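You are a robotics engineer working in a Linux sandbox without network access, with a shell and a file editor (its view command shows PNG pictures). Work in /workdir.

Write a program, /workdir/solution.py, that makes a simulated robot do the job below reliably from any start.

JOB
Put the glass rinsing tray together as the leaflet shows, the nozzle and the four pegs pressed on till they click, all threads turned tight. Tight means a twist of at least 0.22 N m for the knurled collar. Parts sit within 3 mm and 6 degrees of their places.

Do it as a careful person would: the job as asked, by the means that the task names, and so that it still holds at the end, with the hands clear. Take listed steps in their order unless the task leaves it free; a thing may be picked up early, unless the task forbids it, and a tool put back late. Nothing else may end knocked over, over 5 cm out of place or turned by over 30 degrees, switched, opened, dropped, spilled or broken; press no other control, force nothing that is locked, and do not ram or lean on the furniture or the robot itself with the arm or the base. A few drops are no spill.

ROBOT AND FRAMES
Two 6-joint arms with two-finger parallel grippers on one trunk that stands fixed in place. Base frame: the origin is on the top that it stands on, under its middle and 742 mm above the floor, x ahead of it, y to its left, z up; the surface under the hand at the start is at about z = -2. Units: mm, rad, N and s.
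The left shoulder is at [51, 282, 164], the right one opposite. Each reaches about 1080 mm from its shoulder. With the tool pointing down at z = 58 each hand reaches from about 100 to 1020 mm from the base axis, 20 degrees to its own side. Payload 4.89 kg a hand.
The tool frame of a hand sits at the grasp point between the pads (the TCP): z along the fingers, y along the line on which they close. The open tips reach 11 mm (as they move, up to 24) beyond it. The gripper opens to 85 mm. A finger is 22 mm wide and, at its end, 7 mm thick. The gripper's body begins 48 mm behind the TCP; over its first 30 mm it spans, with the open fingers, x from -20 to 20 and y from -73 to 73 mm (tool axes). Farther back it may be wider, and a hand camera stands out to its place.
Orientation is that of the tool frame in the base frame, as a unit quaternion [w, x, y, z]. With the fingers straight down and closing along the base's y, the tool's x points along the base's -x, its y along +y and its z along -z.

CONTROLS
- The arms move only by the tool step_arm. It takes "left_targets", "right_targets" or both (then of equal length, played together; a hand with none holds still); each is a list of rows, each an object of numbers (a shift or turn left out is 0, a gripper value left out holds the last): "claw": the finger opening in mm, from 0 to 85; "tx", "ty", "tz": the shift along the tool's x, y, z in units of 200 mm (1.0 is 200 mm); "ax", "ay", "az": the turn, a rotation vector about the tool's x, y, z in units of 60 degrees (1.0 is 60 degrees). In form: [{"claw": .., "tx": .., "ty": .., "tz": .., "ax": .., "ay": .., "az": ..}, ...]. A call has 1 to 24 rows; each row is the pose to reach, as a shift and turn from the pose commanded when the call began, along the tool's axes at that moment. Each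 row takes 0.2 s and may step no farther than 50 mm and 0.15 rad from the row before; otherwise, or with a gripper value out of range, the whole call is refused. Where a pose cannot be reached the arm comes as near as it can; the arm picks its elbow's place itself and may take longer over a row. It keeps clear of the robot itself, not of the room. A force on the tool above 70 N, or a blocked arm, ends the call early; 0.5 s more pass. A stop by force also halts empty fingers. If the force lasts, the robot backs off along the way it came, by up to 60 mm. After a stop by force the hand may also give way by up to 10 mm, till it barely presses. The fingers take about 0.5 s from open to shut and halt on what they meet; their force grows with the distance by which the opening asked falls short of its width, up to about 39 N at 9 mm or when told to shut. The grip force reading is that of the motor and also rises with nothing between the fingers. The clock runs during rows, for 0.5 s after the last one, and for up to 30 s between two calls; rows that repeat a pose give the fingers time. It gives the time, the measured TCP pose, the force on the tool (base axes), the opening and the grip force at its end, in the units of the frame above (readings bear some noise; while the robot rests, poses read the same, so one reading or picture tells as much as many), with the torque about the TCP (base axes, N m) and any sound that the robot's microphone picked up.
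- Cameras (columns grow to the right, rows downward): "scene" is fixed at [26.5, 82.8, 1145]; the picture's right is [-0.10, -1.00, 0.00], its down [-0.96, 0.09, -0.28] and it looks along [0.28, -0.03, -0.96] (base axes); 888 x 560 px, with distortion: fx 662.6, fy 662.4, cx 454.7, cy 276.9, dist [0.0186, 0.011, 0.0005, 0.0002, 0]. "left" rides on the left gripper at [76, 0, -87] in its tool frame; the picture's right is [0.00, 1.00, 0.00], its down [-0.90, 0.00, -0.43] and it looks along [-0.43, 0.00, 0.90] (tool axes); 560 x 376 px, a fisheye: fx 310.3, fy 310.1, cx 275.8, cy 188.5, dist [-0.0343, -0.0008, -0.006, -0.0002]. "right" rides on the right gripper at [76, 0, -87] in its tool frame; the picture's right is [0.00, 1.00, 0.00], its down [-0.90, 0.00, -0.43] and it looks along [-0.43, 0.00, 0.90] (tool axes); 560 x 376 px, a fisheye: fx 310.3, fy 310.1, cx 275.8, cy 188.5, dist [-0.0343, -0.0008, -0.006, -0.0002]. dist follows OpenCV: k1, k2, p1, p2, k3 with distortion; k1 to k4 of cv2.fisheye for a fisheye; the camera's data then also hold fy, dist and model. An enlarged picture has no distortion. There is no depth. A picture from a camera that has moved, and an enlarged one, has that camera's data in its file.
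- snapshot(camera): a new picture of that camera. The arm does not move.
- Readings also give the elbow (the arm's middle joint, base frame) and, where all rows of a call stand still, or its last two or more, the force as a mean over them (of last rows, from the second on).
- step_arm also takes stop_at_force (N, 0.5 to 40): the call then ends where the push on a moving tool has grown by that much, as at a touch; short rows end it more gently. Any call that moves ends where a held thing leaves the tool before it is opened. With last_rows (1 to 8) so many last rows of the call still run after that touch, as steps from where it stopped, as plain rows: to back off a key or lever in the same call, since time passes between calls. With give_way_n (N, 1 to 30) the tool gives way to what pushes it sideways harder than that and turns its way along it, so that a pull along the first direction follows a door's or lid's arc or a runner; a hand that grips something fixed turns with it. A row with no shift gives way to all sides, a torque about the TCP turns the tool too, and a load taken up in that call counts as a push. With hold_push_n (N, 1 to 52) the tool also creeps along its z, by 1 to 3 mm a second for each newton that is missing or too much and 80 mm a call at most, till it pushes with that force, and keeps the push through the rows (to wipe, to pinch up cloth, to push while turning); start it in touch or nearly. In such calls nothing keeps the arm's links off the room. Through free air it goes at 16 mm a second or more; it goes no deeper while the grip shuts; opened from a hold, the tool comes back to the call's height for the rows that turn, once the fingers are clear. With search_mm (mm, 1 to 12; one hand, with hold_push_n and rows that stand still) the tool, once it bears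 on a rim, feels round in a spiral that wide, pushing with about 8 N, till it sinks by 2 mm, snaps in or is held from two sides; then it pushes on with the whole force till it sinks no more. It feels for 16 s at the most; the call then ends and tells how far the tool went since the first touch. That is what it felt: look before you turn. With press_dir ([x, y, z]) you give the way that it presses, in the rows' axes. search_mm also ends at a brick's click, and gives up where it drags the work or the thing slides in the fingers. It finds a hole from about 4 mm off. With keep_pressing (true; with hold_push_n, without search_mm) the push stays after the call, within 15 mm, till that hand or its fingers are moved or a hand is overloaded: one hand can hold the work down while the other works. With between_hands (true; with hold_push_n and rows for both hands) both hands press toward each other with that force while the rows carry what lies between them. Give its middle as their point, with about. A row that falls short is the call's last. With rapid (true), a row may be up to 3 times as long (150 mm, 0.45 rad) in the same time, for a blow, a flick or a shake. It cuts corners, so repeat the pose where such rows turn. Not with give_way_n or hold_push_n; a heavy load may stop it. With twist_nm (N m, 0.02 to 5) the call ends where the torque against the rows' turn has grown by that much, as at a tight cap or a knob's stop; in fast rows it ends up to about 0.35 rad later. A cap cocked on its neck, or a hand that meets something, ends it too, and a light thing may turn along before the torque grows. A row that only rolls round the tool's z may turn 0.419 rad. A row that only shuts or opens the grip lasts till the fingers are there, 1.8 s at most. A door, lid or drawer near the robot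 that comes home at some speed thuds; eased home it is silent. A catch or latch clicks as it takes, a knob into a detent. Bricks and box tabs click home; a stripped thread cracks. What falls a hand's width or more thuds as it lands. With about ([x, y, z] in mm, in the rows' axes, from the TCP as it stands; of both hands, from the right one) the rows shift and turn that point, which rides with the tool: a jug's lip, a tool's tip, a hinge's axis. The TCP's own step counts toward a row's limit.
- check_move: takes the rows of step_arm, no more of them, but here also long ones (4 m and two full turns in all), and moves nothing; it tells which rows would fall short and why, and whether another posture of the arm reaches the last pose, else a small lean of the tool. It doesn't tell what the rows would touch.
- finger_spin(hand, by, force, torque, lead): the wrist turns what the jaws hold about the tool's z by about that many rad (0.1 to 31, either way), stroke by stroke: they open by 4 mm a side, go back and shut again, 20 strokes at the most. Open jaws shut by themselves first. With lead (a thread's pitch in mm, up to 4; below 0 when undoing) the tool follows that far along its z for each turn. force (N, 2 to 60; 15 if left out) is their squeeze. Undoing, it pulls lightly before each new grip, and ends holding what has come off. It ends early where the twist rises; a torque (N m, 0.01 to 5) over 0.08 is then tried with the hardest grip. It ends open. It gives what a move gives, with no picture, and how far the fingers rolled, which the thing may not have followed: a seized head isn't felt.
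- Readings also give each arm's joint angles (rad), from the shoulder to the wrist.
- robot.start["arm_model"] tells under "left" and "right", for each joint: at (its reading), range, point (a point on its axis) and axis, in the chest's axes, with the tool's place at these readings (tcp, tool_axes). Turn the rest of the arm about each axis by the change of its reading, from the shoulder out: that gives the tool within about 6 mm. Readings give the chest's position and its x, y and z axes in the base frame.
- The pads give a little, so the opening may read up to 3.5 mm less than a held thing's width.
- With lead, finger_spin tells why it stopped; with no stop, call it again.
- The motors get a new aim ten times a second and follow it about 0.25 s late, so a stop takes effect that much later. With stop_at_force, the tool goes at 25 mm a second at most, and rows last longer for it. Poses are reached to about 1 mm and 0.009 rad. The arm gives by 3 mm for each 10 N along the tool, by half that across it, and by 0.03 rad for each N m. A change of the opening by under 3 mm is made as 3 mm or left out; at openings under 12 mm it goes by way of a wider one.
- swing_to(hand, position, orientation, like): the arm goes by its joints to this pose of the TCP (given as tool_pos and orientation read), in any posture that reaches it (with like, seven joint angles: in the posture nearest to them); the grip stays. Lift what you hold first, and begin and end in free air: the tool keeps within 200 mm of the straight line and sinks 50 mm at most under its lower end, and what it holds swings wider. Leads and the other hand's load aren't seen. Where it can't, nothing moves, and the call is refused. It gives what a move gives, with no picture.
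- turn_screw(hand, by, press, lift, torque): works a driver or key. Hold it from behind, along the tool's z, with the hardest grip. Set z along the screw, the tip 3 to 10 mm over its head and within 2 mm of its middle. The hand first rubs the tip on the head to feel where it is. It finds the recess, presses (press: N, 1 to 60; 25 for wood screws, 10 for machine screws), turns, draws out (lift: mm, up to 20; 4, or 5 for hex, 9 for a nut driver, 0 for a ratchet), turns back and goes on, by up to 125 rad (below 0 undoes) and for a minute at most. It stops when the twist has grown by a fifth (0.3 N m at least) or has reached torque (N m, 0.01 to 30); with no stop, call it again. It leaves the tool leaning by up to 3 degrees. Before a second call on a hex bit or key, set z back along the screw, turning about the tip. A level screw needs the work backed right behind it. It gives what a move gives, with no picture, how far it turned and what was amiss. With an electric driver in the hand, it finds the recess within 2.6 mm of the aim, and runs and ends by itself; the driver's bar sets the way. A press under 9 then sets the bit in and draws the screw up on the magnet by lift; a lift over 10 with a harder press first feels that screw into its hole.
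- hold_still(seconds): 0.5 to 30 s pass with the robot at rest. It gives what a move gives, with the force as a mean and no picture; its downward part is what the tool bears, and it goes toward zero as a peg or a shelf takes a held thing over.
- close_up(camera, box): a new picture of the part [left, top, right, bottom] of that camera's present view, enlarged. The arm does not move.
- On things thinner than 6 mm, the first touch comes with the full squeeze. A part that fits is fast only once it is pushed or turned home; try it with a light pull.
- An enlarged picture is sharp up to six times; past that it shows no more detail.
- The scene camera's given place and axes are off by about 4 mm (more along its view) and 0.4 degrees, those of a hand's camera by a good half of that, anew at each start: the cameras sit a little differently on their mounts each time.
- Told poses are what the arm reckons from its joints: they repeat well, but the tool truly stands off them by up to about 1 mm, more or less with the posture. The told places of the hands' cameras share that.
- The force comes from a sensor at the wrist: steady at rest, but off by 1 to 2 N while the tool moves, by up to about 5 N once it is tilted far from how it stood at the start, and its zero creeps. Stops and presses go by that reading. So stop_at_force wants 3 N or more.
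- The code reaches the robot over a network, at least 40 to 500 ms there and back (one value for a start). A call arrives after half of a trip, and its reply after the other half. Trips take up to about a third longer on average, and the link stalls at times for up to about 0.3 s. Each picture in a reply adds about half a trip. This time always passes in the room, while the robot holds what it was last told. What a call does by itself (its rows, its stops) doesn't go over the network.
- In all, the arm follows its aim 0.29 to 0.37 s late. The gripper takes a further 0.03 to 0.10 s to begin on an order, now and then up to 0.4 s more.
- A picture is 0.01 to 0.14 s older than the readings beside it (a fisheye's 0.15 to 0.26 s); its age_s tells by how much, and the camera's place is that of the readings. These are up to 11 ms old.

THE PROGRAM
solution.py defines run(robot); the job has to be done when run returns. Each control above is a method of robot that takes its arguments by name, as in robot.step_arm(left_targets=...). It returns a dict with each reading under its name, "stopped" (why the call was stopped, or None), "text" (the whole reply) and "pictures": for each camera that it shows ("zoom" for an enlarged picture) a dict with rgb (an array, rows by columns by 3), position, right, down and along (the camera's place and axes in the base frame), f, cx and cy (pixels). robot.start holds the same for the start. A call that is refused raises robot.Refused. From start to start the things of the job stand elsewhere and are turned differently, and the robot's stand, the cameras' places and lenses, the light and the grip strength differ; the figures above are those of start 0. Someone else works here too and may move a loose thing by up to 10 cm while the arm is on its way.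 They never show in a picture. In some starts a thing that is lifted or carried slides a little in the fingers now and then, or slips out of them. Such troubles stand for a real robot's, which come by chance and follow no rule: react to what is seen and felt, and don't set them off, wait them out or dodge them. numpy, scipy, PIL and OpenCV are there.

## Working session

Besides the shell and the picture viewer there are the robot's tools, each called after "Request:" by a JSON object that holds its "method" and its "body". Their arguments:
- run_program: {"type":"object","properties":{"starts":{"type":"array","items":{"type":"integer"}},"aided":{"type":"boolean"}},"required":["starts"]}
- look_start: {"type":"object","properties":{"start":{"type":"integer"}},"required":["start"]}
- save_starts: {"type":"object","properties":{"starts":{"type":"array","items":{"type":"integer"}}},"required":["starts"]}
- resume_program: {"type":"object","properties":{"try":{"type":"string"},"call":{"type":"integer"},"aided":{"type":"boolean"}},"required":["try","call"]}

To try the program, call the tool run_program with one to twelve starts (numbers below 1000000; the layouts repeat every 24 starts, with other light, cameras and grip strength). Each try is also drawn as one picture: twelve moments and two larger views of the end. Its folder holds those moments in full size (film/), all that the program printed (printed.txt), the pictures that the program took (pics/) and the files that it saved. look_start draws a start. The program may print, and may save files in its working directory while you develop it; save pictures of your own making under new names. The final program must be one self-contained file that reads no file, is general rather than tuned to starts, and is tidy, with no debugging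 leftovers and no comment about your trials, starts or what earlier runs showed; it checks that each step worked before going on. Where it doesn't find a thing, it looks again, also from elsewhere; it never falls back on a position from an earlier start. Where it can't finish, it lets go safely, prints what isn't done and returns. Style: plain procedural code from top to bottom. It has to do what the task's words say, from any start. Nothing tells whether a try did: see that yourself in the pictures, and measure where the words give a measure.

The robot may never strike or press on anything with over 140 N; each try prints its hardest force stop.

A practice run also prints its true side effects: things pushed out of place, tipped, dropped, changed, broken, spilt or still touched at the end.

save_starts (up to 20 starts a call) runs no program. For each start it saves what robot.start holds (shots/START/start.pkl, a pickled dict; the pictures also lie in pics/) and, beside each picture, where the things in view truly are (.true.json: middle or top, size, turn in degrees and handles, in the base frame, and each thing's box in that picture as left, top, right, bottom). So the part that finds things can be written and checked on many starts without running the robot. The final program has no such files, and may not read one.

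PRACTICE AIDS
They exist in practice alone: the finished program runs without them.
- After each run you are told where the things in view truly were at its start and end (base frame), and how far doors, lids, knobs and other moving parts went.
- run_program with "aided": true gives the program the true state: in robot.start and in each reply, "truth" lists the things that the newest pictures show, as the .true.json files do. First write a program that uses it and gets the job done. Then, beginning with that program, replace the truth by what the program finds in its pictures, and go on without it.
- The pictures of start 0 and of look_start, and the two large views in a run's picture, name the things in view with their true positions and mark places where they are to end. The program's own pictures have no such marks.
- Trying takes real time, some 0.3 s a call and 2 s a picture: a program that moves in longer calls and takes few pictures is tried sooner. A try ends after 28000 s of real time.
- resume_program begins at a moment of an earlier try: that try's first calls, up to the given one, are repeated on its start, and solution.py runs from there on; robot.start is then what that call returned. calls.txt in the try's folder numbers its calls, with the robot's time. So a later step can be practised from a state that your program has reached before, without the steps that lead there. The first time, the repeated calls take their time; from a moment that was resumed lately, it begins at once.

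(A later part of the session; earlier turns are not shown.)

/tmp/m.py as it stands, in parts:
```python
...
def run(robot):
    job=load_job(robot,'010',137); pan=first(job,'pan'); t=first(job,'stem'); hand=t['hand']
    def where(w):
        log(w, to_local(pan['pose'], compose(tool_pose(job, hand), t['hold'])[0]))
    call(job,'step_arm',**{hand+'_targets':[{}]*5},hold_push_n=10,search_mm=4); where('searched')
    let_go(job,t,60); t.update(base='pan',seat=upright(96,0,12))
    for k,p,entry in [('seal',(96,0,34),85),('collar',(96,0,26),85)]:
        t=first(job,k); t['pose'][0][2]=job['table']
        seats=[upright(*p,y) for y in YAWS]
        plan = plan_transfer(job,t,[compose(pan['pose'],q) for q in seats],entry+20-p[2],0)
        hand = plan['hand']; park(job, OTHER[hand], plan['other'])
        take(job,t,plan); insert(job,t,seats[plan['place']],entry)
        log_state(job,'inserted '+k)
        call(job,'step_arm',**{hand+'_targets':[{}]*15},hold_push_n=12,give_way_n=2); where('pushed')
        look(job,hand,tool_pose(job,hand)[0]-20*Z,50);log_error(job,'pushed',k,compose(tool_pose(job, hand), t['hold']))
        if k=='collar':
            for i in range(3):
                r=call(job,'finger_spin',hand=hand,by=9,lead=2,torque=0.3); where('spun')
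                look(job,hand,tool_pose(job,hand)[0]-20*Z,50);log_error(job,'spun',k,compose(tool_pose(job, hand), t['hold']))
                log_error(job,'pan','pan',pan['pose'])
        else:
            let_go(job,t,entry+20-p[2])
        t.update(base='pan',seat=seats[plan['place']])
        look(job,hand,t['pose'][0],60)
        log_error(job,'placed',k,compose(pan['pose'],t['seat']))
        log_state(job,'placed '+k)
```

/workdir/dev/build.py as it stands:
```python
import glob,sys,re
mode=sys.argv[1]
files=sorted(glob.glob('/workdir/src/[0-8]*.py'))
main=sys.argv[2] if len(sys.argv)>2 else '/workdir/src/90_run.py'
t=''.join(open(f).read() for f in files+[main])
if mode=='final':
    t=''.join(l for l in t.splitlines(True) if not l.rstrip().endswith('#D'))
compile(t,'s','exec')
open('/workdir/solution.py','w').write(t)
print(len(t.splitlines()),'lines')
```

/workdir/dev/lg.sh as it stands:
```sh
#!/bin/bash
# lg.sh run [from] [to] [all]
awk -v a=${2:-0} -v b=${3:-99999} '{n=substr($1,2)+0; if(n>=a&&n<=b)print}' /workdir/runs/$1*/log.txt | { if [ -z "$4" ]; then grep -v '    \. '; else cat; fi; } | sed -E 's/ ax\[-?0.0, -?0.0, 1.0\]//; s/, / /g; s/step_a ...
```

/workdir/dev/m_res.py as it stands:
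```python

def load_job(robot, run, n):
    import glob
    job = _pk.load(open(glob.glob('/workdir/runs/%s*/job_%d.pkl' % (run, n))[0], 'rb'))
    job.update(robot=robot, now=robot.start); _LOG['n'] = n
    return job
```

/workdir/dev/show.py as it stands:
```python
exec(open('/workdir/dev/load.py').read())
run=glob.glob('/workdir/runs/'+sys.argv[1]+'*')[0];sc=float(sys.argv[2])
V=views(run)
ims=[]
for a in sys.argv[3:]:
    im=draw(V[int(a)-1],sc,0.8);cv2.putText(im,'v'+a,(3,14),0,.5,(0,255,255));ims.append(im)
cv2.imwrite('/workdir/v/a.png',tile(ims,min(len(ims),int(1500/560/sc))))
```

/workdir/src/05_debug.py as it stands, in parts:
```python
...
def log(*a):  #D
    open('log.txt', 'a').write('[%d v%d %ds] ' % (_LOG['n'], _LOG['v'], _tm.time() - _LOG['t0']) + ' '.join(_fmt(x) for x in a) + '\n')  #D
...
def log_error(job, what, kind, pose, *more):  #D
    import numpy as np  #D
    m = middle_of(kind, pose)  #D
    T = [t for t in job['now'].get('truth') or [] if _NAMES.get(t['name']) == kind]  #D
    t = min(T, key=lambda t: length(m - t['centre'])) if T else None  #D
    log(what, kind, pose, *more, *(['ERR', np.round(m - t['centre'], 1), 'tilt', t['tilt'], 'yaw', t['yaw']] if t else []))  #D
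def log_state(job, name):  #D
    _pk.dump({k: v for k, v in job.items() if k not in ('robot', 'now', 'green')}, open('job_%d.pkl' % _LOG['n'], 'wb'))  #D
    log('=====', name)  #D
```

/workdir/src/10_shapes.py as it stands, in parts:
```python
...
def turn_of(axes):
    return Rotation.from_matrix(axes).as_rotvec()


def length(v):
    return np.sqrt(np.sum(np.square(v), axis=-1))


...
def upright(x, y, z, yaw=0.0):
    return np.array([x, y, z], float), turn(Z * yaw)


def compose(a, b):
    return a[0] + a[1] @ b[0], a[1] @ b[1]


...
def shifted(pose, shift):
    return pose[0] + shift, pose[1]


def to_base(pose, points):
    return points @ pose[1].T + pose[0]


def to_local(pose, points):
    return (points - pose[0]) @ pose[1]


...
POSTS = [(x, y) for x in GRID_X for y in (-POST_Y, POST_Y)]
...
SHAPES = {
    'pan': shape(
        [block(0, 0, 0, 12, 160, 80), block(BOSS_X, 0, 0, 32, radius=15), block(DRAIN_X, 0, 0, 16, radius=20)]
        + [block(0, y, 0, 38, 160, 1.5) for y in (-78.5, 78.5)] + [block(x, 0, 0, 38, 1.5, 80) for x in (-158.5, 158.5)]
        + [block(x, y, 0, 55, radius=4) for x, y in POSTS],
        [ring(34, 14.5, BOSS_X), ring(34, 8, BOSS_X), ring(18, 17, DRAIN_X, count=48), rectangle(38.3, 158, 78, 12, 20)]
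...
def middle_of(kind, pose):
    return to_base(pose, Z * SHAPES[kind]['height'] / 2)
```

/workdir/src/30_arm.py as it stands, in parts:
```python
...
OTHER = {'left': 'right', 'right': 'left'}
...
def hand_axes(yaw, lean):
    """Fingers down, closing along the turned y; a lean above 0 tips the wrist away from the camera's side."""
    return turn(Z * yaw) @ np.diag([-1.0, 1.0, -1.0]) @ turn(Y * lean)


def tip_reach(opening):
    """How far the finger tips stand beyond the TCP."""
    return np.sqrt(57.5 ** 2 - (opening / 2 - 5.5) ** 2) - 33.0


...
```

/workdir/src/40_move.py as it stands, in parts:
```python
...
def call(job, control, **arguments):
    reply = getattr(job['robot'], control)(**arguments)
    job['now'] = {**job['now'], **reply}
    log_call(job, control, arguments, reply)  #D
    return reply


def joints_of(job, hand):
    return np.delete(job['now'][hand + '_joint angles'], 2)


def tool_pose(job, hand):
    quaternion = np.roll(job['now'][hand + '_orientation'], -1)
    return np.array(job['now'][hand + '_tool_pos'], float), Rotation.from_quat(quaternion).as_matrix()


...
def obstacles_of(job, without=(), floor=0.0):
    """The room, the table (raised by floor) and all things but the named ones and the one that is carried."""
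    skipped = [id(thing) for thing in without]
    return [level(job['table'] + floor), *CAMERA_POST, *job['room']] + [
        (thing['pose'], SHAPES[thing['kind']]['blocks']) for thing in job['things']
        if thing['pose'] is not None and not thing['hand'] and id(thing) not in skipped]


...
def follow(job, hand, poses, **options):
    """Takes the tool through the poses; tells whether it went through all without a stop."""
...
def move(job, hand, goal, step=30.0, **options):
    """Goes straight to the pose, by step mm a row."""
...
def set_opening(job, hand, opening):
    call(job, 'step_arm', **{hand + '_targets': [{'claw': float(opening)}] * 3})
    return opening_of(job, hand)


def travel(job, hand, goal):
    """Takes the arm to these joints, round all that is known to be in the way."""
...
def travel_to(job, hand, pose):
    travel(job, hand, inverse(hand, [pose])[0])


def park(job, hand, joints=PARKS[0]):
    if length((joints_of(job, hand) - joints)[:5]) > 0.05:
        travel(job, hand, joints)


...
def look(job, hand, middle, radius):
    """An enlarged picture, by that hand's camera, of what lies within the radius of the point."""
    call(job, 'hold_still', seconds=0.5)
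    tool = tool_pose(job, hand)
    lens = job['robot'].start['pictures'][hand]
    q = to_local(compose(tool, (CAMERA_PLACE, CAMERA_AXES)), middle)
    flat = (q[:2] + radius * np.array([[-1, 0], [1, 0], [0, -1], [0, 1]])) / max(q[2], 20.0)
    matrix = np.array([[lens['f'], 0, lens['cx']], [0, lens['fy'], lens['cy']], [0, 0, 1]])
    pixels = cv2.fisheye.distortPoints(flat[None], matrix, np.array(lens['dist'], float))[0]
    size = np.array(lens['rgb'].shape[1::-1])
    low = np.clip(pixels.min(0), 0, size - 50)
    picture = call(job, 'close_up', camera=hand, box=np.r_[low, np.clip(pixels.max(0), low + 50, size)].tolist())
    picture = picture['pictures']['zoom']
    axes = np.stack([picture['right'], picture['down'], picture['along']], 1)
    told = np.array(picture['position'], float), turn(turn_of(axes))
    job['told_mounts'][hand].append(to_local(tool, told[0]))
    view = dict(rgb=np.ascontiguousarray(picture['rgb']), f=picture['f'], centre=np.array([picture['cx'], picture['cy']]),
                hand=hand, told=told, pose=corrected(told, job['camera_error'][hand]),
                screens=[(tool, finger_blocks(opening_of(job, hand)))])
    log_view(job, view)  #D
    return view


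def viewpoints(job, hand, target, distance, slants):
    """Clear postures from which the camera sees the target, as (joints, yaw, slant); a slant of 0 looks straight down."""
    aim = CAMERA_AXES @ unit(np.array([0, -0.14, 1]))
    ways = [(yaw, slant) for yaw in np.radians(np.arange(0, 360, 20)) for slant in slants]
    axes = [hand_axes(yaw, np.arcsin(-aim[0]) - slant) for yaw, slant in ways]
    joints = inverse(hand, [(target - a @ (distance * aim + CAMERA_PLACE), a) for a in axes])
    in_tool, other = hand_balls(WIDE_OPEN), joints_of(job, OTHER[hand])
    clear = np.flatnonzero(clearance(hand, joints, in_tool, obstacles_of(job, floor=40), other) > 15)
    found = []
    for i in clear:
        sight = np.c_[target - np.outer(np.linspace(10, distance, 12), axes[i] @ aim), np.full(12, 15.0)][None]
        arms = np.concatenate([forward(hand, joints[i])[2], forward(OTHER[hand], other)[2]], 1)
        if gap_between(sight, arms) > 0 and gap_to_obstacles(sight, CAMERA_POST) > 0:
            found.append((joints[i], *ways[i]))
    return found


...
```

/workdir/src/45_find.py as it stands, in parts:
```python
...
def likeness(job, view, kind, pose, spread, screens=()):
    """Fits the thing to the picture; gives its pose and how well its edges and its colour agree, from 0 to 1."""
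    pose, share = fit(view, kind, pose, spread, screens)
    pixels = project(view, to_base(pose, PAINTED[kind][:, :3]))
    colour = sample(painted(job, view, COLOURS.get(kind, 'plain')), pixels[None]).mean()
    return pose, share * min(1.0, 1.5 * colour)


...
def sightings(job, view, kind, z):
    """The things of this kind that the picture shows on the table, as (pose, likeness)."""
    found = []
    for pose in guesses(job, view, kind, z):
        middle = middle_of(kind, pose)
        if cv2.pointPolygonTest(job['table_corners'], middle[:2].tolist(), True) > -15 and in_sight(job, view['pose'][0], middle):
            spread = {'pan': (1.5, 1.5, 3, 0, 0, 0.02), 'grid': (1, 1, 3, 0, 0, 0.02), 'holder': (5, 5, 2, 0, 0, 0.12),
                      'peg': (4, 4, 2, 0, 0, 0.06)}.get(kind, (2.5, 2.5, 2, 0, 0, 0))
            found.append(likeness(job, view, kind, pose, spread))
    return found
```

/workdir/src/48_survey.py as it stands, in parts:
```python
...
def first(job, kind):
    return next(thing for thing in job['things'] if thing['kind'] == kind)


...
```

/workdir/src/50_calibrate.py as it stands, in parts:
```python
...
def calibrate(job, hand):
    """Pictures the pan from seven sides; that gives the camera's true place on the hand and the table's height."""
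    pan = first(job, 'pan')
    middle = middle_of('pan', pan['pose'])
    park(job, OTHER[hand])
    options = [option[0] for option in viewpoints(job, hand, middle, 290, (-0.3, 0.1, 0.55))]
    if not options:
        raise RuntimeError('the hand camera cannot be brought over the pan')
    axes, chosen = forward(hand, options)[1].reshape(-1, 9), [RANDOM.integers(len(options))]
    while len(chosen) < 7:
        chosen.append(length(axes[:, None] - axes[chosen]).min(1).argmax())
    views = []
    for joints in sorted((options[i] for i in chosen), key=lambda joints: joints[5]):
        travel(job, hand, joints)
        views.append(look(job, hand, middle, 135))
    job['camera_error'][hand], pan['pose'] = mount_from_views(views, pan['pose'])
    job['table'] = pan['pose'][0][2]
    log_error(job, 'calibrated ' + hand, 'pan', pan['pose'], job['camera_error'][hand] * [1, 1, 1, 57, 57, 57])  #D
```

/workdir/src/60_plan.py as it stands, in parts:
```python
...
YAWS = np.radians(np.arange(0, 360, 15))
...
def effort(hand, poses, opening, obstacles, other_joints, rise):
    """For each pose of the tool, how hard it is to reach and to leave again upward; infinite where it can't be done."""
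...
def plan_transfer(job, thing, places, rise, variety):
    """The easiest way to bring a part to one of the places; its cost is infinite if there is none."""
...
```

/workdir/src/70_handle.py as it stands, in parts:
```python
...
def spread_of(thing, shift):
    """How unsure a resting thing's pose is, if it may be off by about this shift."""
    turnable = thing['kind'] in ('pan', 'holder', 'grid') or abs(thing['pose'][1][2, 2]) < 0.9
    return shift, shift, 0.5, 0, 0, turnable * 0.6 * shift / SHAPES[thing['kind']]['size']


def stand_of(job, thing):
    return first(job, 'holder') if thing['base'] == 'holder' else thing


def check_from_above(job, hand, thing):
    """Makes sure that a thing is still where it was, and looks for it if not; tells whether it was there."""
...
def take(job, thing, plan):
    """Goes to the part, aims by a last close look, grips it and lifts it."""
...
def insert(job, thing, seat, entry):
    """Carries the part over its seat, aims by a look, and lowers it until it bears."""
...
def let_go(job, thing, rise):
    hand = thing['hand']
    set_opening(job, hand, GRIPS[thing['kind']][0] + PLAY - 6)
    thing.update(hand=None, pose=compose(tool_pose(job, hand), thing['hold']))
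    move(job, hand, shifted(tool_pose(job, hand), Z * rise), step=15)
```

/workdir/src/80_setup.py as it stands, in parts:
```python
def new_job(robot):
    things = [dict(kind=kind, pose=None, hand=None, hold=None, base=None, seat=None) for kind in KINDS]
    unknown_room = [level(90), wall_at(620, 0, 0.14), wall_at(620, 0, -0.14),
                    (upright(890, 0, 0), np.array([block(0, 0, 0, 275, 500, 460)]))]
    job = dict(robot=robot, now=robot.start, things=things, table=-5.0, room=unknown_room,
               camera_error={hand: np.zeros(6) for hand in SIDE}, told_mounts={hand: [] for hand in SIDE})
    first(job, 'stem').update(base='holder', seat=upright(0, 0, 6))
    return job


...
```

```bash
cd /workdir && python3 - <<'E'
import re
def sub(p,a,b):
    t=open(p).read(); assert a in t,(p,a); open(p,'w').write(t.replace(a,b))
sub('src/40_move.py',"job['robot'].start['pictures'][hand]","job['lenses'][hand]")
sub('src/80_setup.py',"table=-5.0, room=unknown_room,","table=-5.0, table_spread=3.0, room=unknown_room,\n               lenses=robot.start['pictures'],")
sub('src/50_calibrate.py',"job['table'] = pan['pose'][0][2]","job['table'], job['table_spread'] = pan['pose'][0][2], 0.0")
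t=open('src/45_find.py').read()
a=t.index("            spread = {'pan'");b=t.index("    return found",a)
t=t[:a]+"""            shift, spin = {'pan': (1.5, 0.02), 'grid': (1, 0.02), 'holder': (5, 0.12), 'peg': (4, 0.06)}.get(kind, (2.5, 0))
            found.append(likeness(job, view, kind, pose, (shift, shift, job['table_spread'], 0, 0, spin)))
"""+t[b:]
open('src/45_find.py','w').write(t)
sub('src/70_handle.py',"return shift, shift, 0.5, 0, 0,","return shift, shift, 0.5 * (thing['kind'] == 'pan'), 0, 0,")
sub('/tmp/m.py',"pan=first(job,'pan');","job['lenses']=_pk.load(open('/workdir/shots/5/start.pkl','rb'))['pictures']; job['table_spread']=0; pan=first(job,'pan');")
E
cat > dev/sub.py <<'E'
def sub(p,a,b):
    p='/workdir/src/'+p if not p.startswith('/') else p
    t=open(p).read(); assert t.count(a)==1,(p,a,t.count(a)); open(p,'w').write(t.replace(a,b))
def between(p,a,b,new):
    p='/workdir/src/'+p if not p.startswith('/') else p
    t=open(p).read(); i=t.index(a); j=t.index(b,i+1) if b else len(t); open(p,'w').write(t[:i]+new+t[j:])
E
python3 dev/build.py dev /tmp/m.py
```

```text
1167 lines
```

Request:
{"method": "resume_program", "body": {"try": "010_start5", "call": 137, "aided": true}}

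```text
start 5: the program ran to its end; ended at 418 s after 55 calls; force stops 0; side effects: none; picture: runs/012_start5/film.png
truly, at the start (base frame, mm): rinser pan middle [258.0, 49.0, 19.0], turned -15.0 degrees; drain strainer middle [470.0, 116.0, 2.0], turned -15.0 degrees; valve stem middle [410.0, -438.0, 34.0], turned -100.0 degrees; red seal middle [169.0, -109.0, -4.0], turned 139.0 degrees; black rinser star middle [349.0, -184.0, -2.0], turned 25.0 degrees; drip grid middle [310.0, 251.0, 14.0], turned -81.0 degrees; drip grid middle [315.0, 421.0, 14.0], turned 41.0 degrees; knurled collar middle [542.0, -283.0, 4.0], turned -84.0 degrees; spray nozzle middle [448.0, 386.0, 2.0], turned 165.0 degrees; blue glass peg middle [360.0, -313.0, 1.0], turned 42.0 degrees; blue glass peg middle [225.0, -237.0, 1.0], turned 32.0 degrees; blue glass peg middle [470.0, -283.0, 1.0], turned -137.0 degrees; blue glass peg middle [520.0, -412.0, 1.0], turned 22.0 degrees; leaflet middle [618.0, -8.0, 124.0], turned -88.0 degrees; stem holder middle [410.0, -438.0, 2.0], turned -100.0 degrees
truly, at the end (base frame, mm): rinser pan middle [258.0, 49.0, 19.0], turned -15.0 degrees; drain strainer middle [470.0, 116.0, 2.0], turned -15.0 degrees; valve stem middle [350.0, 24.0, 40.0], turned -57.0 degrees; black rinser star middle [349.0, -184.0, -2.0], turned 25.0 degrees; drip grid middle [310.0, 251.0, 14.0], turned -81.0 degrees; drip grid middle [315.0, 421.0, 14.0], turned 41.0 degrees; knurled collar middle [351.0, 25.0, 36.0], turned -167.0 degrees; spray nozzle middle [448.0, 386.0, 2.0], turned 165.0 degrees; blue glass peg middle [360.0, -313.0, 1.0], turned 42.0 degrees; blue glass peg middle [225.0, -237.0, 1.0], turned 32.0 degrees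; blue glass peg middle [520.0, -412.0, 1.0], turned 22.0 degrees; leaflet middle [618.0, -8.0, 124.0], turned -88.0 degrees
```

```bash
cd /workdir && W=230 dev/lg.sh 012 0 999 a | grep -E "\{|!|\] [a-z]" | grep -v 'confirm\|plan\|hover\|at grasp'
```

```text
[138 v0 6s] . right 5 {'hold_push_n': 10 'search_mm': 4} [350.0 23.8 60.1] F [0.4 -0.3 0.9] T [0.07 0.06 0.01] w 11.5 46.6
[138 v0 6s] ! stopped in row 5 (right hand): it sank and bears again or is held from two sides; the commanded pose is now the measured one | the right tool went since the first touch: [-0.9 -0.3 -19.8]
[138 v0 6s] searched [95.67 -0.88 15.23]
[139 v0 8s] . right 3 [350.0 23.8 60.1] F [0.5 -0.5 0.5] T [0.06 0.07 0.02] w 24.3 0.0
[140 v0 9s] . right 4 [350.1 23.9 119.9] F [0.6 -0.5 -0.2] T [0.08 0.09 -0.01] w 24.3 0.1
[141 v0 12s] . right 17 [449.5 -524.2 401.1] F [0.9 0.1 -0.4] T [0.0 0.13 0.01] w 24.3 0.0
[142 v0 13s] . left 3 [448.6 524.4 401.4] F [-0.2 -0.4 0.1] T [0.03 -0.04 -0.01] w 44.5 0.1
[143 v0 16s] . left 20 [216.2 -94.9 89.2] F [0.4 -0.5 -0.2] T [0.09 0.07 0.02] w 44.5 0.1
[144 v0 17s] . left 2 [170.4 -107.0 72.5] F [-0.4 0.1 0.0] T [-0.01 -0.05 0.02] w 44.5 0.1
[147 v1 19s] . left 1 [169.6 -107.9 61.7] F [0.2 -0.4 0.0] T [0.04 0.04 0.01] w 44.5 0.0
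[148 v1 21s] . left 9 {'stop_at_force': 8} [169.3 -108.8 17.7] F [-0.2 -0.6 0.6] T [0.08 -0.05 0.03] w 44.5 0.1
[149 v1 22s] . left 3 [169.3 -108.8 17.8] F [-0.1 -0.3 0.7] T [0.05 -0.08 0.03] w 25.0 1.1
[150 v1 25s] . left 5 [169.1 -108.7 67.5] F [0.3 -0.1 -0.3] T [-0.01 0.04 -0.01] w 25.0 1.6
[151 v1 27s] . left 6 [351.5 23.5 122.2] F [0.2 -0.6 0.2] T [0.08 0.03 0.0] w 25.0 1.8
[153 v2 29s] held seal [351.11 23.81 95.95] ax[0.006 -0.004 1.0] yaw29.6 0.91 [-1.09 0.17 1.44] [-0.01 0.44 0.0] ERR [0.1 -0.2 0.1] tilt 0 yaw 168.0
[154 v2 30s] . left 1 [351.4 23.4 109.5] F [-0.3 -0.8 0.1] T [0.1 -0.04 0.0] w 25.0 1.3
[155 v2 35s] . left 20 {'stop_at_force': 5} [350.9 23.8 70.9] F [-0.6 -1.1 3.5] T [0.11 -0.01 0.02] w 25.0 2.4
[156 v2 39s] . left 14 {'stop_at_force': 5} [350.7 23.9 49.6] F [-0.2 -0.2 1.5] T [0.05 -0.04 0.02] w 24.3 0.0
[156 v2 39s] ! stopped in row 12 (left hand): the force on the tool changed by as much as was asked; the commanded pose now lies on the row's line as far along as the tool got | 
[156 v2 39s] inserted [95.71 0.33 31.5]
[157 v2 44s] . left 15 {'hold_push_n': 12 'give_way_n': 2} [350.3 23.7 49.3] F [-0.4 -1.5 9.9] T [0.01 0.01 0.02] w 25.0 1.0
[157 v2 44s] pushed [95.54 -0.18 31.2]
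[159 v3 47s] pushed seal [350.31 23.84 23.04] ax[-0.002 0.007 1.0] yaw29.5 ERR [0.3 -0.1 -25.8] tilt 2 yaw 164.0
[160 v3 49s] . left 3 [350.3 23.7 49.4] F [-0.2 0.1 0.8] T [-0.02 -0.03 0.01] w 38.4 0.0
[161 v3 50s] . left 5 [350.0 23.8 116.0] F [-0.3 -0.9 0.1] T [0.11 -0.03 -0.01] w 38.4 0.0
[163 v4 51s] placed seal [350.76 23.92 25.85] yaw29.7 ERR [-0.2 -0.1 -23.0] tilt 2 yaw 164.0
[164 v4 54s] . left 16 [449.5 523.6 402.9] F [-0.5 -0.2 0.3] T [0.02 -0.08 0.01] w 38.4 0.0
[165 v4 55s] . right 3 [449.4 -523.8 400.8] F [0.7 -0.2 -0.3] T [0.02 0.1 0.02] w 60.5 0.0
[166 v4 57s] . right 11 [541.2 -281.7 76.1] F [0.4 -1.0 -0.1] T [0.13 0.05 0.04] w 60.5 0.1
[169 v5 59s] . right 1 [541.6 -282.7 67.0] F [0.6 0.1 -0.3] T [-0.03 0.1 0.01] w 60.5 0.0
[170 v5 61s] . right 10 {'stop_at_force': 8} [542.2 -282.7 21.9] F [0.4 -0.1 -0.2] T [0.02 0.07 0.02] w 60.5 0.1
[171 v5 62s] . right 3 [542.1 -282.6 21.9] F [-0.2 0.1 -0.1] T [0.0 0.01 0.03] w 41.3 45.9
[172 v5 64s] . right 5 [542.2 -282.6 71.7] F [0.2 -0.5 -1.3] T [0.05 0.04 0.01] w 41.3 46.8
[173 v5 67s] . right 9 [351.0 25.2 126.7] F [0.5 -0.6 -1.3] T [0.1 0.07 0.01] w 41.3 46.1
[175 v6 69s] held collar [351.45 24.92 96.14] ax[-0.009 -0.004 1.0] yaw29.5 0.84 [0.34 0.12 -0.86] [0.11 -0.47 0.0] ERR [0.3 -0.1 0.6] tilt 0 yaw -57.0
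[176 v6 71s] . right 1 [351.0 24.0 113.2] F [0.6 -0.3 -0.5] T [0.04 0.1 0.02] w 41.3 45.5
[177 v6 75s] . right 20 {'stop_at_force': 5} [351.5 24.5 74.5] F [0.5 -0.3 -1.2] T [0.04 0.08 0.02] w 41.3 45.3
[178 v6 78s] . right 18 {'stop_at_force': 5} [350.6 24.9 67.9] F [0.6 -0.3 0.5] T [0.03 0.05 0.02] w 41.3 45.6
[178 v6 78s] ! stopped in row 6 (right hand): the force on the tool changed by as much as was asked; the commanded pose now lies on the row's line as far along as the tool got | 
[178 v6 78s] inserted [95.53 0.32 45.73]
[179 v6 86s] . right 15 {'hold_push_n': 12 'give_way_n': 2} [351.7 25.1 62.1] F [-0.3 0.2 8.8] T [-0.01 0.12 0.02] w 40.6 44.5
[179 v6 86s] pushed [96.51 0.93 39.93]
[181 v7 90s] pushed collar [351.57 25.01 31.64] yaw30.0 ERR [0.6 -0.0 0.1] tilt 0 yaw -58.0
[182 v7 150s] . finger_spin right 0 {'by': 9 'lead': 2 'torque': 0.3} [351.3 24.9 55.1] F [0.6 -0.8 -0.1] T [0.11 0.08 0.01] w 60.8 0.1
[182 v7 150s] ! None | fingers rolled: 9.006 ; strokes: 5
[182 v7 150s] spun [96.16 0.35 32.93]
[184 v8 152s] spun collar [351.08 24.53 24.85] ax[0.005 0.007 1.0] yaw54.0 ERR [0.1 -0.4 0.3] tilt 0 yaw 145.0
[184 v8 152s] pan pan [258.15 49.26 -8.18] yaw-15.1 ERR [0.2 0.3 0.3] tilt 0 yaw -15.0
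[185 v8 197s] . finger_spin right 0 {'by': 9 'lead': 2 'torque': 0.3} [351.8 25.7 54.4] F [0.0 -0.5 -0.5] T [0.08 0.01 0.0] w 60.8 0.1
[185 v8 197s] ! None | fingers rolled: 9.006 ; strokes: 4
[185 v8 197s] spun [96.4 1.41 32.23]
[187 v9 199s] spun collar [351.59 25.49 24.04] ax[0.007 0.012 1.0] yaw-101.2 ERR [0.7 0.6 0.5] tilt 1 yaw -11.0
[187 v9 199s] pan pan [258.15 49.26 -8.18] yaw-15.1 ERR [0.2 0.3 0.3] tilt 0 yaw -15.0
[188 v9 253s] . finger_spin right 0 {'by': 9 'lead': 2 'torque': 0.3} [351.1 25.2 53.3] F [0.2 -0.4 0.1] T [0.06 0.03 0.01] w 60.8 0.0
[188 v9 253s] ! None | fingers rolled: 9.006 ; strokes: 4
[188 v9 253s] spun [95.96 0.5 31.13]
[190 v10 255s] spun collar [350.93 24.73 22.95] ax[0.003 0.02 1.0] yaw-76.8 ERR [-0.0 -0.0 -0.6] tilt 1 yaw -167.0
[190 v10 255s] pan pan [258.15 49.26 -8.18] yaw-15.1 ERR [0.2 0.3 0.3] tilt 0 yaw -15.0
[192 v11 256s] placed collar [350.84 24.24 17.82] yaw29.9 ERR [-0.2 -0.8 -5.7] tilt 1 yaw -167.0
```

```bash
cd /workdir && sed -n '1p;136,139p;163p' runs/012_start5/calls.txt; cat dev/m_res.py > /tmp/m.py; cat >> /tmp/m.py <<'E'
def run(robot):
    job=load_job(robot,'012',163); pan=first(job,'pan'); t=first(job,'seal'); hand='left'
    def where(w):
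        log(w, to_local(pan['pose'], compose(tool_pose(job, hand), t['hold'])[0]))
    site=to_base(pan['pose'],np.array([96,0,50.]))
    ax=tool_pose(job,hand)[1]
    o=viewpoints(job,hand,site,200,(1.0,));back=joints_of(job,hand)
    q=min(o,key=lambda o:length(o[0]-back))[0]
    travel(job,hand,q);look(job,hand,site,45);travel(job,hand,back)
    set_opening(job,hand,15)
    for z in (66,62,60,58,56,52,48,45,43,42,41,40,38):
        move(job,hand,(to_base(pan['pose'],np.array([96,0,z+tip_reach(15)])),ax),step=4)
        log('tip',to_local(pan['pose'],tool_pose(job,hand)[0])[2]-tip_reach(15),job['now']['left_force'])
    move(job,hand,shifted(tool_pose(job,hand),Z*70))
    travel(job,hand,q);look(job,hand,site,45);log_error(job,'placed','seal',compose(pan['pose'],t['seat']))
    k,p,entry='collar',(96,0,26),85
    t=first(job,k); t['pose'][0][2]=job['table']
    seats=[upright(*p,y) for y in YAWS]
    plan = plan_transfer(job,t,[compose(pan['pose'],q) for q in seats],entry+20-p[2],0)
    hand = plan['hand']; park(job, OTHER[hand], plan['other'])
    take(job,t,plan); insert(job,t,seats[plan['place']],entry)
    log_state(job,'inserted '+k)
    call(job,'step_arm',**{hand+'_targets':[{}]*8},hold_push_n=6,give_way_n=2); where('pushed')
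    for i in range(4):
        r=call(job,'finger_spin',hand=hand,by=7,lead=2,torque=0.3); where('spun')
        look(job,hand,tool_pose(job,hand)[0]-20*Z,50);log_error(job,'spun',k,compose(tool_pose(job, hand), t['hold']))
        log_error(job,'pan','pan',pan['pose'])
    t.update(base='pan',seat=seats[plan['place']])
    log_state(job,'placed '+k)
E
python3 dev/build.py dev /tmp/m.py
```

```text
1 1.0 s step_arm
136 212.0 s step_arm
137 213.8 s step_arm
138 217.9 s step_arm
139 219.5 s step_arm
163 265.4 s close_up
1170 lines
```

Request:
{"method": "resume_program", "body": {"try": "012_start5", "call": 163, "aided": true}}

```text
start 5: the program ran to its end; ended at 442 s after 50 calls; force stops 0; side effects: none; picture: runs/013_start5/film.png
truly, at the start (base frame, mm): rinser pan middle [258.0, 49.0, 19.0], turned -15.0 degrees; drain strainer middle [470.0, 116.0, 2.0], turned -15.0 degrees; valve stem middle [410.0, -438.0, 34.0], turned -100.0 degrees; red seal middle [169.0, -109.0, -4.0], turned 139.0 degrees; black rinser star middle [349.0, -184.0, -2.0], turned 25.0 degrees; drip grid middle [310.0, 251.0, 14.0], turned -81.0 degrees; drip grid middle [315.0, 421.0, 14.0], turned 41.0 degrees; knurled collar middle [542.0, -283.0, 4.0], turned -84.0 degrees; spray nozzle middle [448.0, 386.0, 2.0], turned 165.0 degrees; blue glass peg middle [360.0, -313.0, 1.0], turned 42.0 degrees; blue glass peg middle [225.0, -237.0, 1.0], turned 32.0 degrees; blue glass peg middle [470.0, -283.0, 1.0], turned -137.0 degrees; blue glass peg middle [520.0, -412.0, 1.0], turned 22.0 degrees; leaflet middle [618.0, -8.0, 124.0], turned -88.0 degrees; stem holder middle [410.0, -438.0, 2.0], turned -100.0 degrees
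truly, at the end (base frame, mm): rinser pan middle [258.0, 48.0, 19.0], turned -16.0 degrees; drain strainer middle [470.0, 116.0, 2.0], turned -15.0 degrees; valve stem middle [350.0, 23.0, 40.0], turned -33.0 degrees; red seal middle [350.0, 23.0, 30.0], turned 164.0 degrees; black rinser star middle [349.0, -184.0, -2.0], turned 25.0 degrees; drip grid middle [310.0, 251.0, 14.0], turned -81.0 degrees; drip grid middle [315.0, 421.0, 14.0], turned 41.0 degrees; knurled collar middle [350.0, 23.0, 27.0], turned -67.0 degrees; spray nozzle middle [448.0, 386.0, 2.0], turned 165.0 degrees; blue glass peg middle [360.0, -313.0, 1.0], turned 42.0 degrees; blue glass peg middle [225.0, -237.0, 1.0], turned 32.0 degrees; blue glass peg middle [520.0, -412.0, 1.0], turned 22.0 degrees; leaflet middle [618.0, -8.0, 124.0], turned -88.0 degrees
```

```bash
cd /workdir && W=330 dev/lg.sh 013 0 999 | grep -v 'confirm\|plan\|hover\|at grasp'; python3 dev/show.py 013 0.8 1 2 8
```

```text
[169 v1 55s] tip 66.09 [-0.7 -0.1 0.6]
[170 v1 56s] tip 64.69 [-1.9 -1.6 6.3]
[171 v1 57s] tip 60.99 [0.4 -0.9 10.0]
[172 v1 59s] tip 58.19 [0.3 -0.2 10.0]
[173 v1 60s] tip 55.69 [0.2 -0.7 10.2]
[174 v1 62s] tip 52.39 [-1.8 0.4 9.8]
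[175 v1 64s] tip 48.39 [-0.6 -0.7 10.1]
[176 v1 65s] tip 44.59 [-0.4 0.4 9.4]
[177 v1 66s] tip 42.79 [-1.6 0.1 10.5]
[178 v1 68s] tip 42.39 [0.3 0.9 11.0]
[179 v1 69s] tip 42.29 [-0.1 1.3 13.5]
[180 v1 72s] tip 42.29 [-2.1 1.9 21.6]
[181 v1 74s] tip 42.19 [-4.5 3.7 31.7]
[185 v2 79s] placed seal [350.76 23.92 25.85] yaw29.7 ERR [-0.2 -1.1 -0.0] tilt 0 yaw 165.0
[197 v4 97s] held collar [350.67 23.47 95.44] ax[-0.004 -0.001 1.0] yaw29.7 0.81 [0.64 0.28 -0.79] [0.13 -0.73 0.0] ERR [0.6 0.5 -0.1] tilt 0 yaw -55.0
[200 v4 107s] ! stopped in row 13 (right hand): the force on the tool changed by as much as was asked; the commanded pose now lies on the row's line as far along as the tool got | 
[200 v4 107s] inserted [96.04 -0.27 29.33]
[200 v4 107s] ===== inserted collar
[201 v4 111s] pushed [96.13 -0.03 29.23]
[202 v4 147s] ! None | fingers rolled: 6.999 ; strokes: 4
[202 v4 147s] spun [95.75 -1.03 27.03]
[204 v5 149s] spun collar [350.34 23.39 19.04] ax[0.0 0.002 1.0] yaw-10.7 ERR [0.3 -0.6 0.5] tilt 0 yaw -100.0
[204 v5 149s] pan pan [258.17 49.34 -7.98] yaw-15.1 ERR [0.2 0.3 0.5] tilt 0 yaw -15.0
[205 v5 187s] ! None | fingers rolled: 6.999 ; strokes: 4
[205 v5 187s] spun [95.18 -2.06 25.63]
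[207 v6 188s] spun collar [349.52 22.55 17.64] ax[0.004 0.007 1.0] yaw-51.4 ERR [-0.4 -0.4 1.1] tilt 0 yaw -141.0
[207 v6 188s] pan pan [258.17 49.34 -7.98] yaw-15.1 ERR [0.2 0.3 0.5] tilt 0 yaw -15.0
[208 v6 233s] ! the twist at the wrist rose to the torque asked for | fingers rolled: 4.73 ; strokes: 4
[208 v6 233s] spun [95.78 -1.82 24.63]
[210 v7 235s] spun collar [350.16 22.63 16.64] ax[0.003 -0.002 1.0] yaw23.7 ERR [0.2 -0.4 2.1] tilt 0 yaw -67.0
[210 v7 235s] pan pan [258.17 49.34 -7.98] yaw-15.1 ERR [0.2 0.3 0.5] tilt 0 yaw -15.0
[211 v7 253s] ! the twist at the wrist rose to the torque asked for | fingers rolled: 0.0 ; strokes: 2
[211 v7 253s] spun [95.88 -1.93 24.53]
[213 v8 254s] spun collar [350.14 22.49 16.54] ax[-0.0 -0.001 1.0] yaw22.4 ERR [0.1 -0.5 2.0] tilt 0 yaw -67.0
[213 v8 254s] pan pan [258.17 49.34 -7.98] yaw-15.1 ERR [0.2 1.3 0.5] tilt 0 yaw -16.0
[213 v8 254s] ===== placed collar
```

```bash
cd /workdir && cat >> src/70_handle.py <<'E'


def over_seat(job, hand, point, opening, rise):
    """Brings the empty hand, fingers down, over a point of the pan; gives the tool's axes."""
    tip = to_base(first(job, 'pan')['pose'], point) + Z * tip_reach(opening)
    poses = [(tip + Z * rise, hand_axes(yaw, 0)) for yaw in YAWS]
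    costs = effort(hand, poses, opening, obstacles_of(job), joints_of(job, OTHER[hand]), 20)
    pose = poses[np.argmin(costs + [0.3 * length(turn_of(axes.T @ tool_pose(job, hand)[1])) for _, axes in poses])]
    travel_to(job, hand, pose)
    return pose[1]


def press(job, hand, thing, opening, rise, force):
    pan = first(job, 'pan')
    top = to_base(thing['seat'], Z * SHAPES[thing['kind']]['height'])
    set_opening(job, hand, opening)
    axes = over_seat(job, hand, top, opening, rise)
    goal = to_base(pan['pose'], top) + Z * tip_reach(opening), axes
    view = look(job, hand, to_base(pan['pose'], top), 100)
    log_error(job, 'before press', thing['kind'], compose(pan['pose'], thing['seat']))  #D
    follow(job, hand, [shifted(goal, Z * up) for up in np.arange(rise - 3, -12, -3.0)], stop_at_force=4)
    log('touch', tool_pose(job, hand)[0] - goal[0])  #D
    call(job, 'step_arm', **{hand + '_targets': [{}] * 12}, hold_push_n=force)
    log('pressed', tool_pose(job, hand)[0] - goal[0], job['now'][hand + '_force'], list(job['now']))  #D
    move(job, hand, shifted(goal, Z * rise), step=15)
E
cat dev/m_res.py > /tmp/m.py; cat >> /tmp/m.py <<'E'
STEPS=[('strainer',(-15,0,12),18),('star',(96,0,61),85),('nozzle',(96,0,75),85),('grid',(-108,0,12),55),('grid',(-15,0,12),55)]+[('peg',(x,y,40),55) for x,y in POSTS[:3]]
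def run(robot):
    job=load_job(robot,'013',213); pan=first(job,'pan'); hand='right'
    t=first(job,'collar');t.update(hand=None,seat=upright(96,0,23))
    move(job,hand,shifted(tool_pose(job,hand),Z*70))
    for t in job['things']:
        if t['base'] is None and t is not pan:
            t['pose'][0][2]+=job['table']-((middle_of('peg',t['pose'])[2]-10.1) if t['kind']=='peg' else t['pose'][0][2])
    for k,p,entry in STEPS:
        seats=[upright(*p,y) for y in {'grid':YAWS[::12],'star':YAWS[::4]}.get(k,YAWS)]
        for _ in range(2):
            plan,t = min([(plan_transfer(job,t,[compose(pan['pose'],q) for q in seats],entry+20-p[2],0),t) for t in job['things'] if t['kind']==k and t['base']!='pan'],key=lambda a:a[0]['cost'])
            hand = plan['hand']
            park(job, OTHER[hand], plan['other'])
            set_opening(job,hand,85)
            if check_from_above(job,hand,pan) and check_from_above(job,hand,stand_of(job,t)): break
        take(job,t,plan)
        insert(job,t,seats[plan['place']],entry)
        log_state(job,'inserted '+k)
        let_go(job,t,entry+20-p[2])
        t.update(base='pan',seat=seats[plan['place']])
        if k in('nozzle','peg'): press(job,hand,t,0,25,48)
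        look(job,hand,t['pose'][0],60)
        log_error(job,'placed',k,compose(pan['pose'],t['seat']))
        log_state(job,'placed '+k)
E
python3 dev/build.py dev /tmp/m.py
```

```text
1191 lines
```

Request:
{"method": "resume_program", "body": {"try": "013_start5", "call": 213, "aided": true}}

```text
start 5: the program ran to its end; ended at 861 s after 243 calls; force stops 0; side effects: gr peg2 is still touched; picture: runs/014_start5/film.png
truly, at the start (base frame, mm): rinser pan middle [258.0, 49.0, 19.0], turned -15.0 degrees; drain strainer middle [470.0, 116.0, 2.0], turned -15.0 degrees; valve stem middle [410.0, -438.0, 34.0], turned -100.0 degrees; red seal middle [169.0, -109.0, -4.0], turned 139.0 degrees; black rinser star middle [349.0, -184.0, -2.0], turned 25.0 degrees; drip grid middle [310.0, 251.0, 14.0], turned -81.0 degrees; drip grid middle [315.0, 421.0, 14.0], turned 41.0 degrees; knurled collar middle [542.0, -283.0, 4.0], turned -84.0 degrees; spray nozzle middle [448.0, 386.0, 2.0], turned 165.0 degrees; blue glass peg middle [360.0, -313.0, 1.0], turned 42.0 degrees; blue glass peg middle [225.0, -237.0, 1.0], turned 32.0 degrees; blue glass peg middle [470.0, -283.0, 1.0], turned -137.0 degrees; blue glass peg middle [520.0, -412.0, 1.0], turned 22.0 degrees; leaflet middle [618.0, -8.0, 124.0], turned -88.0 degrees; stem holder middle [410.0, -438.0, 2.0], turned -100.0 degrees
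truly, at the end (base frame, mm): rinser pan middle [258.0, 48.0, 19.0], turned -16.0 degrees; drain strainer middle [244.0, 52.0, 14.0], turned -46.0 degrees; valve stem middle [350.0, 23.0, 40.0], turned -33.0 degrees; red seal middle [350.0, 23.0, 30.0], turned 164.0 degrees; black rinser star middle [350.0, 23.0, 57.0], turned 45.0 degrees; drip grid middle [153.0, 76.0, 26.0], turned 164.0 degrees; drip grid middle [243.0, 51.0, 26.0], turned -16.0 degrees; knurled collar middle [350.0, 23.0, 27.0], turned -67.0 degrees; spray nozzle middle [350.0, 22.0, 75.0], turned 104.0 degrees; blue glass peg middle [198.0, 196.0, 1.0], turned 129.0 degrees; blue glass peg middle [225.0, -237.0, 1.0], turned 32.0 degrees; blue glass peg middle [222.0, -3.0, 108.0], turned 135.0 degrees; blue glass peg middle [56.0, 20.0, 1.0], turned 0.0 degrees; leaflet middle [618.0, -8.0, 124.0], turned -88.0 degrees
```

```bash
cd /workdir && W=200 dev/lg.sh 014 0 999 | grep -v 'plan\|hover\|at grasp\|=====\|changed by as much\|confirm pan'; grep -m1 pressed runs/014*/log.txt | cut -c200-700;  grep 'confirm pan' runs/014*/log.txt | sed -E 's/.*yaw[-0-9.]+ ([0-9.]+) moved.*/\1/' | tr '\n' ' '
```

```text
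[222 v2 191s] confirm strainer [470.2 115.79 -8.46] yaw0.0 0.86 moved [0.2 -0.28 0.0] ERR [0.2 -0.2 0.0] tilt 0 yaw -15.0
[226 v3 194s] confirm strainer [470.2 115.91 -8.46] yaw0.0 0.95 moved [0.0 0.12 0.0] ERR [0.2 -0.1 0.0] tilt 0 yaw -15.0
[233 v4 203s] held strainer [243.71 52.3 29.64] ax[-0.001 0.005 1.0] yaw-30.5 0.8 [-0.13 0.15 -0.01] [0.05 0.11 -0.0] ERR [-0.3 0.4 0.1] tilt 0 yaw -46.0
[235 v4 206s] inserted [-14.49 0.12 12.11]
[239 v5 209s] placed strainer [242.94 52.72 3.64] yaw-30.7 ERR [-1.1 0.7 0.1] tilt 0 yaw -46.0
[247 v7 218s] confirm star [349.37 -183.65 -8.46] yaw25.1 0.85 moved [0.58 0.0 0.0] ERR [0.4 0.3 0.5] tilt 0 yaw 25.0
[251 v8 221s] confirm star [349.17 -183.86 -8.46] yaw24.8 0.78 moved [-0.21 -0.21 0.0] ERR [0.2 0.1 0.5] tilt 0 yaw 25.0
[258 v9 231s] held star [351.34 23.15 96.64] ax[-0.001 0.002 1.0] yaw44.4 0.75 [0.77 0.25 -0.25] [-0.1 -0.07 -0.0] ERR [0.3 0.2 0.6] tilt 0 yaw 45.0
[260 v9 237s] inserted [96.11 0.38 58.86]
[264 v10 241s] placed star [350.23 23.01 52.78] yaw44.5 ERR [0.2 0.0 2.8] tilt 0 yaw 45.0
[272 v12 251s] confirm nozzle [448.48 386.05 -8.46] yaw0.0 0.79 moved [-0.33 0.22 0.0] ERR [0.5 0.1 0.0] tilt 0 yaw 165.0
[276 v13 254s] confirm nozzle [448.34 386.2 -8.46] yaw0.0 0.82 moved [-0.13 0.15 0.0] ERR [0.3 0.2 0.0] tilt 0 yaw 165.0
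[283 v14 265s] held nozzle [349.04 24.15 96.54] ax[-0.002 -0.0 1.0] yaw-60.9 0.73 [0.39 0.04 0.03] [0.0 -0.13 0.0] ERR [0.0 0.1 0.0] tilt 0 yaw 104.0
[285 v14 271s] inserted [96.05 -0.34 80.3]
[291 v15 277s] before press nozzle [350.09 22.79 66.74] yaw-60.7 ERR [0.1 0.8 -4.8] tilt 0 yaw 104.0
[292 v15 279s] touch [0.71 -0.49 4.72]
[293 v15 285s] ! None | heard: snap
[293 v15 285s] pressed [2.71 -1.69 -3.38] [-5.5 3.1 49.3] ['stopped' 'text' 'clock' 'left_tool_pos' 'left_orientation' 'left_force' 'left_torque' 'left_gripper_width' 'left_finger_force' 'left_joint a
[296 v16 289s] placed nozzle [350.09 22.79 66.74] yaw-60.7 ERR [0.1 0.8 2.2] tilt 1 yaw 104.0
[304 v18 300s] confirm grid [310.06 252.16 -8.46] yaw-81.5 0.99 moved [0.14 0.31 0.0] ERR [0.1 1.2 0.5] tilt 0 yaw -81.0
[308 v19 306s] confirm grid [309.99 251.63 -8.46] yaw-81.5 0.97 moved [-0.07 -0.54 0.0] ERR [-0.0 0.6 0.5] tilt 0 yaw -81.0
[315 v20 317s] held grid [153.98 78.05 66.55] ax[-0.007 0.001 1.0] yaw164.6 0.87 [0.05 0.72 3.63] [0.24 -0.03 0.23] ERR [0.8 0.1 4.5] tilt 1 yaw 164.0
[318 v20 327s] inserted [-107.9 0.07 15.14]
[322 v21 331s] placed grid [153.12 77.63 4.21] yaw164.4 ERR [0.1 -0.4 1.2] tilt 0 yaw 164.0
[331 v23 343s] confirm grid [314.43 421.51 -8.46] yaw40.6 0.99 moved [-0.08 0.34 0.0] ERR [-0.6 0.5 0.5] tilt 0 yaw 41.0
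[335 v24 348s] confirm grid [314.46 421.07 -8.46] yaw40.7 0.97 moved [0.03 -0.44 0.0] ERR [-0.5 0.1 0.5] tilt 0 yaw 41.0
[342 v25 357s] held grid [244.73 52.88 66.14] ax[-0.007 -0.003 1.0] yaw-15.4 0.85 [-0.02 0.19 7.09] [0.08 -0.08 0.27] ERR [0.6 -0.2 7.1] tilt 0 yaw -16.0
[345 v25 364s] inserted [-14.74 -0.03 18.66]
[349 v26 368s] placed grid [243.31 52.39 3.58] yaw-15.6 ERR [0.3 0.4 0.6] tilt 0 yaw -16.0
[357 v28 381s] confirm peg [501.13 -363.2 4.31] ax[0.381 -0.921 -0.075] yaw112.5 0.28 moved [0.21 1.47 0.0] ERR [-5.3 16.1 0.6] tilt 94 yaw 22.0
[360 v29 383s] found peg [506.53 -378.43 4.31] ax[0.377 -0.923 -0.075] yaw112.2 0.62 ERR [-0.1 0.8 0.6] tilt 94 yaw 22.0
[367 v31 391s] confirm peg [506.42 -378.13 4.31] ax[0.381 -0.922 -0.075] yaw112.5 0.65 moved [-0.11 0.3 0.0] ERR [-0.1 1.2 0.6] tilt 94 yaw 22.0
[371 v32 395s] confirm peg [507.02 -378.91 4.31] ax[0.385 -0.92 -0.075] yaw112.7 0.72 moved [0.6 -0.78 0.0] ERR [0.7 0.4 0.6] tilt 94 yaw 22.0
[379 v33 410s] held peg [140.76 31.55 67.29] ax[0.007 -0.006 1.0] yaw134.4 0.59 [-0.45 -0.36 0.38] [-0.24 0.74 0.22] ERR [-1.0 -0.7 -0.2] tilt 2 yaw -136.0
[381 v33 416s] inserted [-107.7 -48.37 44.89]
[387 v34 426s] before press peg [141.0 31.71 31.69] yaw134.5 ERR [-2.0 7.7 -52.8] tilt 41 yaw -165.0
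[388 v34 428s] touch [-0.1 -0.31 -11.13]
[389 v34 433s] pressed [-0.2 0.39 -47.23] [-4.7 -8.0 46.3] ['stopped' 'text' 'clock' 'left_tool_pos' 'left_orientation' 'left_force' 'left_torque' 'left_gripper_width' 'left_finger_force' 'left_joint 
[392 v35 437s] placed peg [141.0 31.71 31.69] yaw134.5 ERR [-3.0 11.7 -39.8] tilt 73 yaw -165.0
[399 v37 446s] confirm peg [336.12 -286.09 4.31] ax[0.671 -0.738 -0.075] yaw132.3 0.7 moved [-0.46 -0.59 0.0] ERR [-0.1 0.7 0.6] tilt 94 yaw 42.0
[403 v38 451s] confirm peg [336.69 -286.31 4.31] ax[0.677 -0.733 -0.075] yaw132.7 0.75 moved [0.58 -0.23 0.0] ERR [0.7 0.7 0.6] tilt 94 yaw 42.0
[411 v39 467s] held peg [165.27 122.85 66.55] ax[0.004 0.004 1.0] yaw-165.4 0.68 [-0.49 0.21 2.23] [-0.01 -0.89 0.01] ERR [-0.6 0.0 0.0] tilt 1 yaw -79.0
[413 v39 473s] inserted [-108.45 47.56 47.6]
[419 v40 483s] before press peg [167.04 124.25 31.97] yaw-165.6 ERR [-31.0 -71.8 66.5] tilt 94 yaw 129.0
[420 v40 485s] touch [-0.04 0.65 -11.61]
[421 v40 489s] pressed [-0.04 0.75 -57.01] [-5.5 -14.0 47.7] ['stopped' 'text' 'clock' 'left_tool_pos' 'left_orientation' 'left_force' 'left_torque' 'left_gripper_width' 'left_finger_force' 'left_join
[424 v41 493s] placed peg [167.04 124.25 31.97] yaw-165.6 ERR [-31.0 -71.8 66.5] tilt 94 yaw 129.0
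[431 v43 501s] confirm peg [495.13 -308.7 4.31] ax[-0.689 0.721 -0.075] yaw-46.3 0.61 moved [0.03 -0.54 0.0] ERR [0.7 -0.1 0.6] tilt 94 yaw -137.0
[435 v44 505s] confirm peg [494.41 -308.83 4.31] ax[-0.683 0.727 -0.075] yaw-46.8 0.8 moved [-0.72 -0.14 0.0] ERR [0.2 -0.0 0.6] tilt 94 yaw -137.0
[443 v45 521s] held peg [231.67 6.52 67.13] ax[-0.006 -0.001 1.0] yaw44.5 0.71 [0.04 0.36 0.35] [0.24 0.08 -0.21] ERR [0.5 -0.5 0.6] tilt 1 yaw 134.0
[445 v45 528s] inserted [-15.13 -47.43 49.19]
[451 v46 538s] before press peg [229.99 5.64 32.07] yaw44.5 ERR [6.0 4.6 -53.4] tilt 41 yaw 134.0
[452 v46 541s] touch [1.11 0.16 -11.11]
[453 v46 548s] pressed [2.01 0.76 -47.51] [-3.2 -8.3 48.7] ['stopped' 'text' 'clock' 'left_tool_pos' 'left_orientation' 'left_force' 'left_torque' 'left_gripper_width' 'left_finger_force' 'left_joint 
[456 v47 552s] placed peg [229.99 5.64 32.07] yaw44.5 ERR [8.0 8.6 -40.4] tilt 74 yaw 135.0
 'left_joint angles', 'left_elbow', 'right_tool_pos', 'right_orientation', 'right_force', 'right_torque', 'right_gripper_width', 'right_finger_force', 'right_joint angles', 'right_elbow', 'chest position', 'chest axes', '2.11 times; it has an f, cx and cy of its own', 'truth', 'pictures', 'arm_model', "right joints allow a turn about the tool's z of", 'left_mean force', 'right_mean force', "left joints allow a turn about the tool's z of", '2.16 times; it has an f, cx and cy of its own', '2.17 tim
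0.9 0.73 0.96 0.91 1.0 0.91 0.97 0.88 0.93 0.81 0.84 0.85 0.41 0.88 0.61 0.97 0.54 
```

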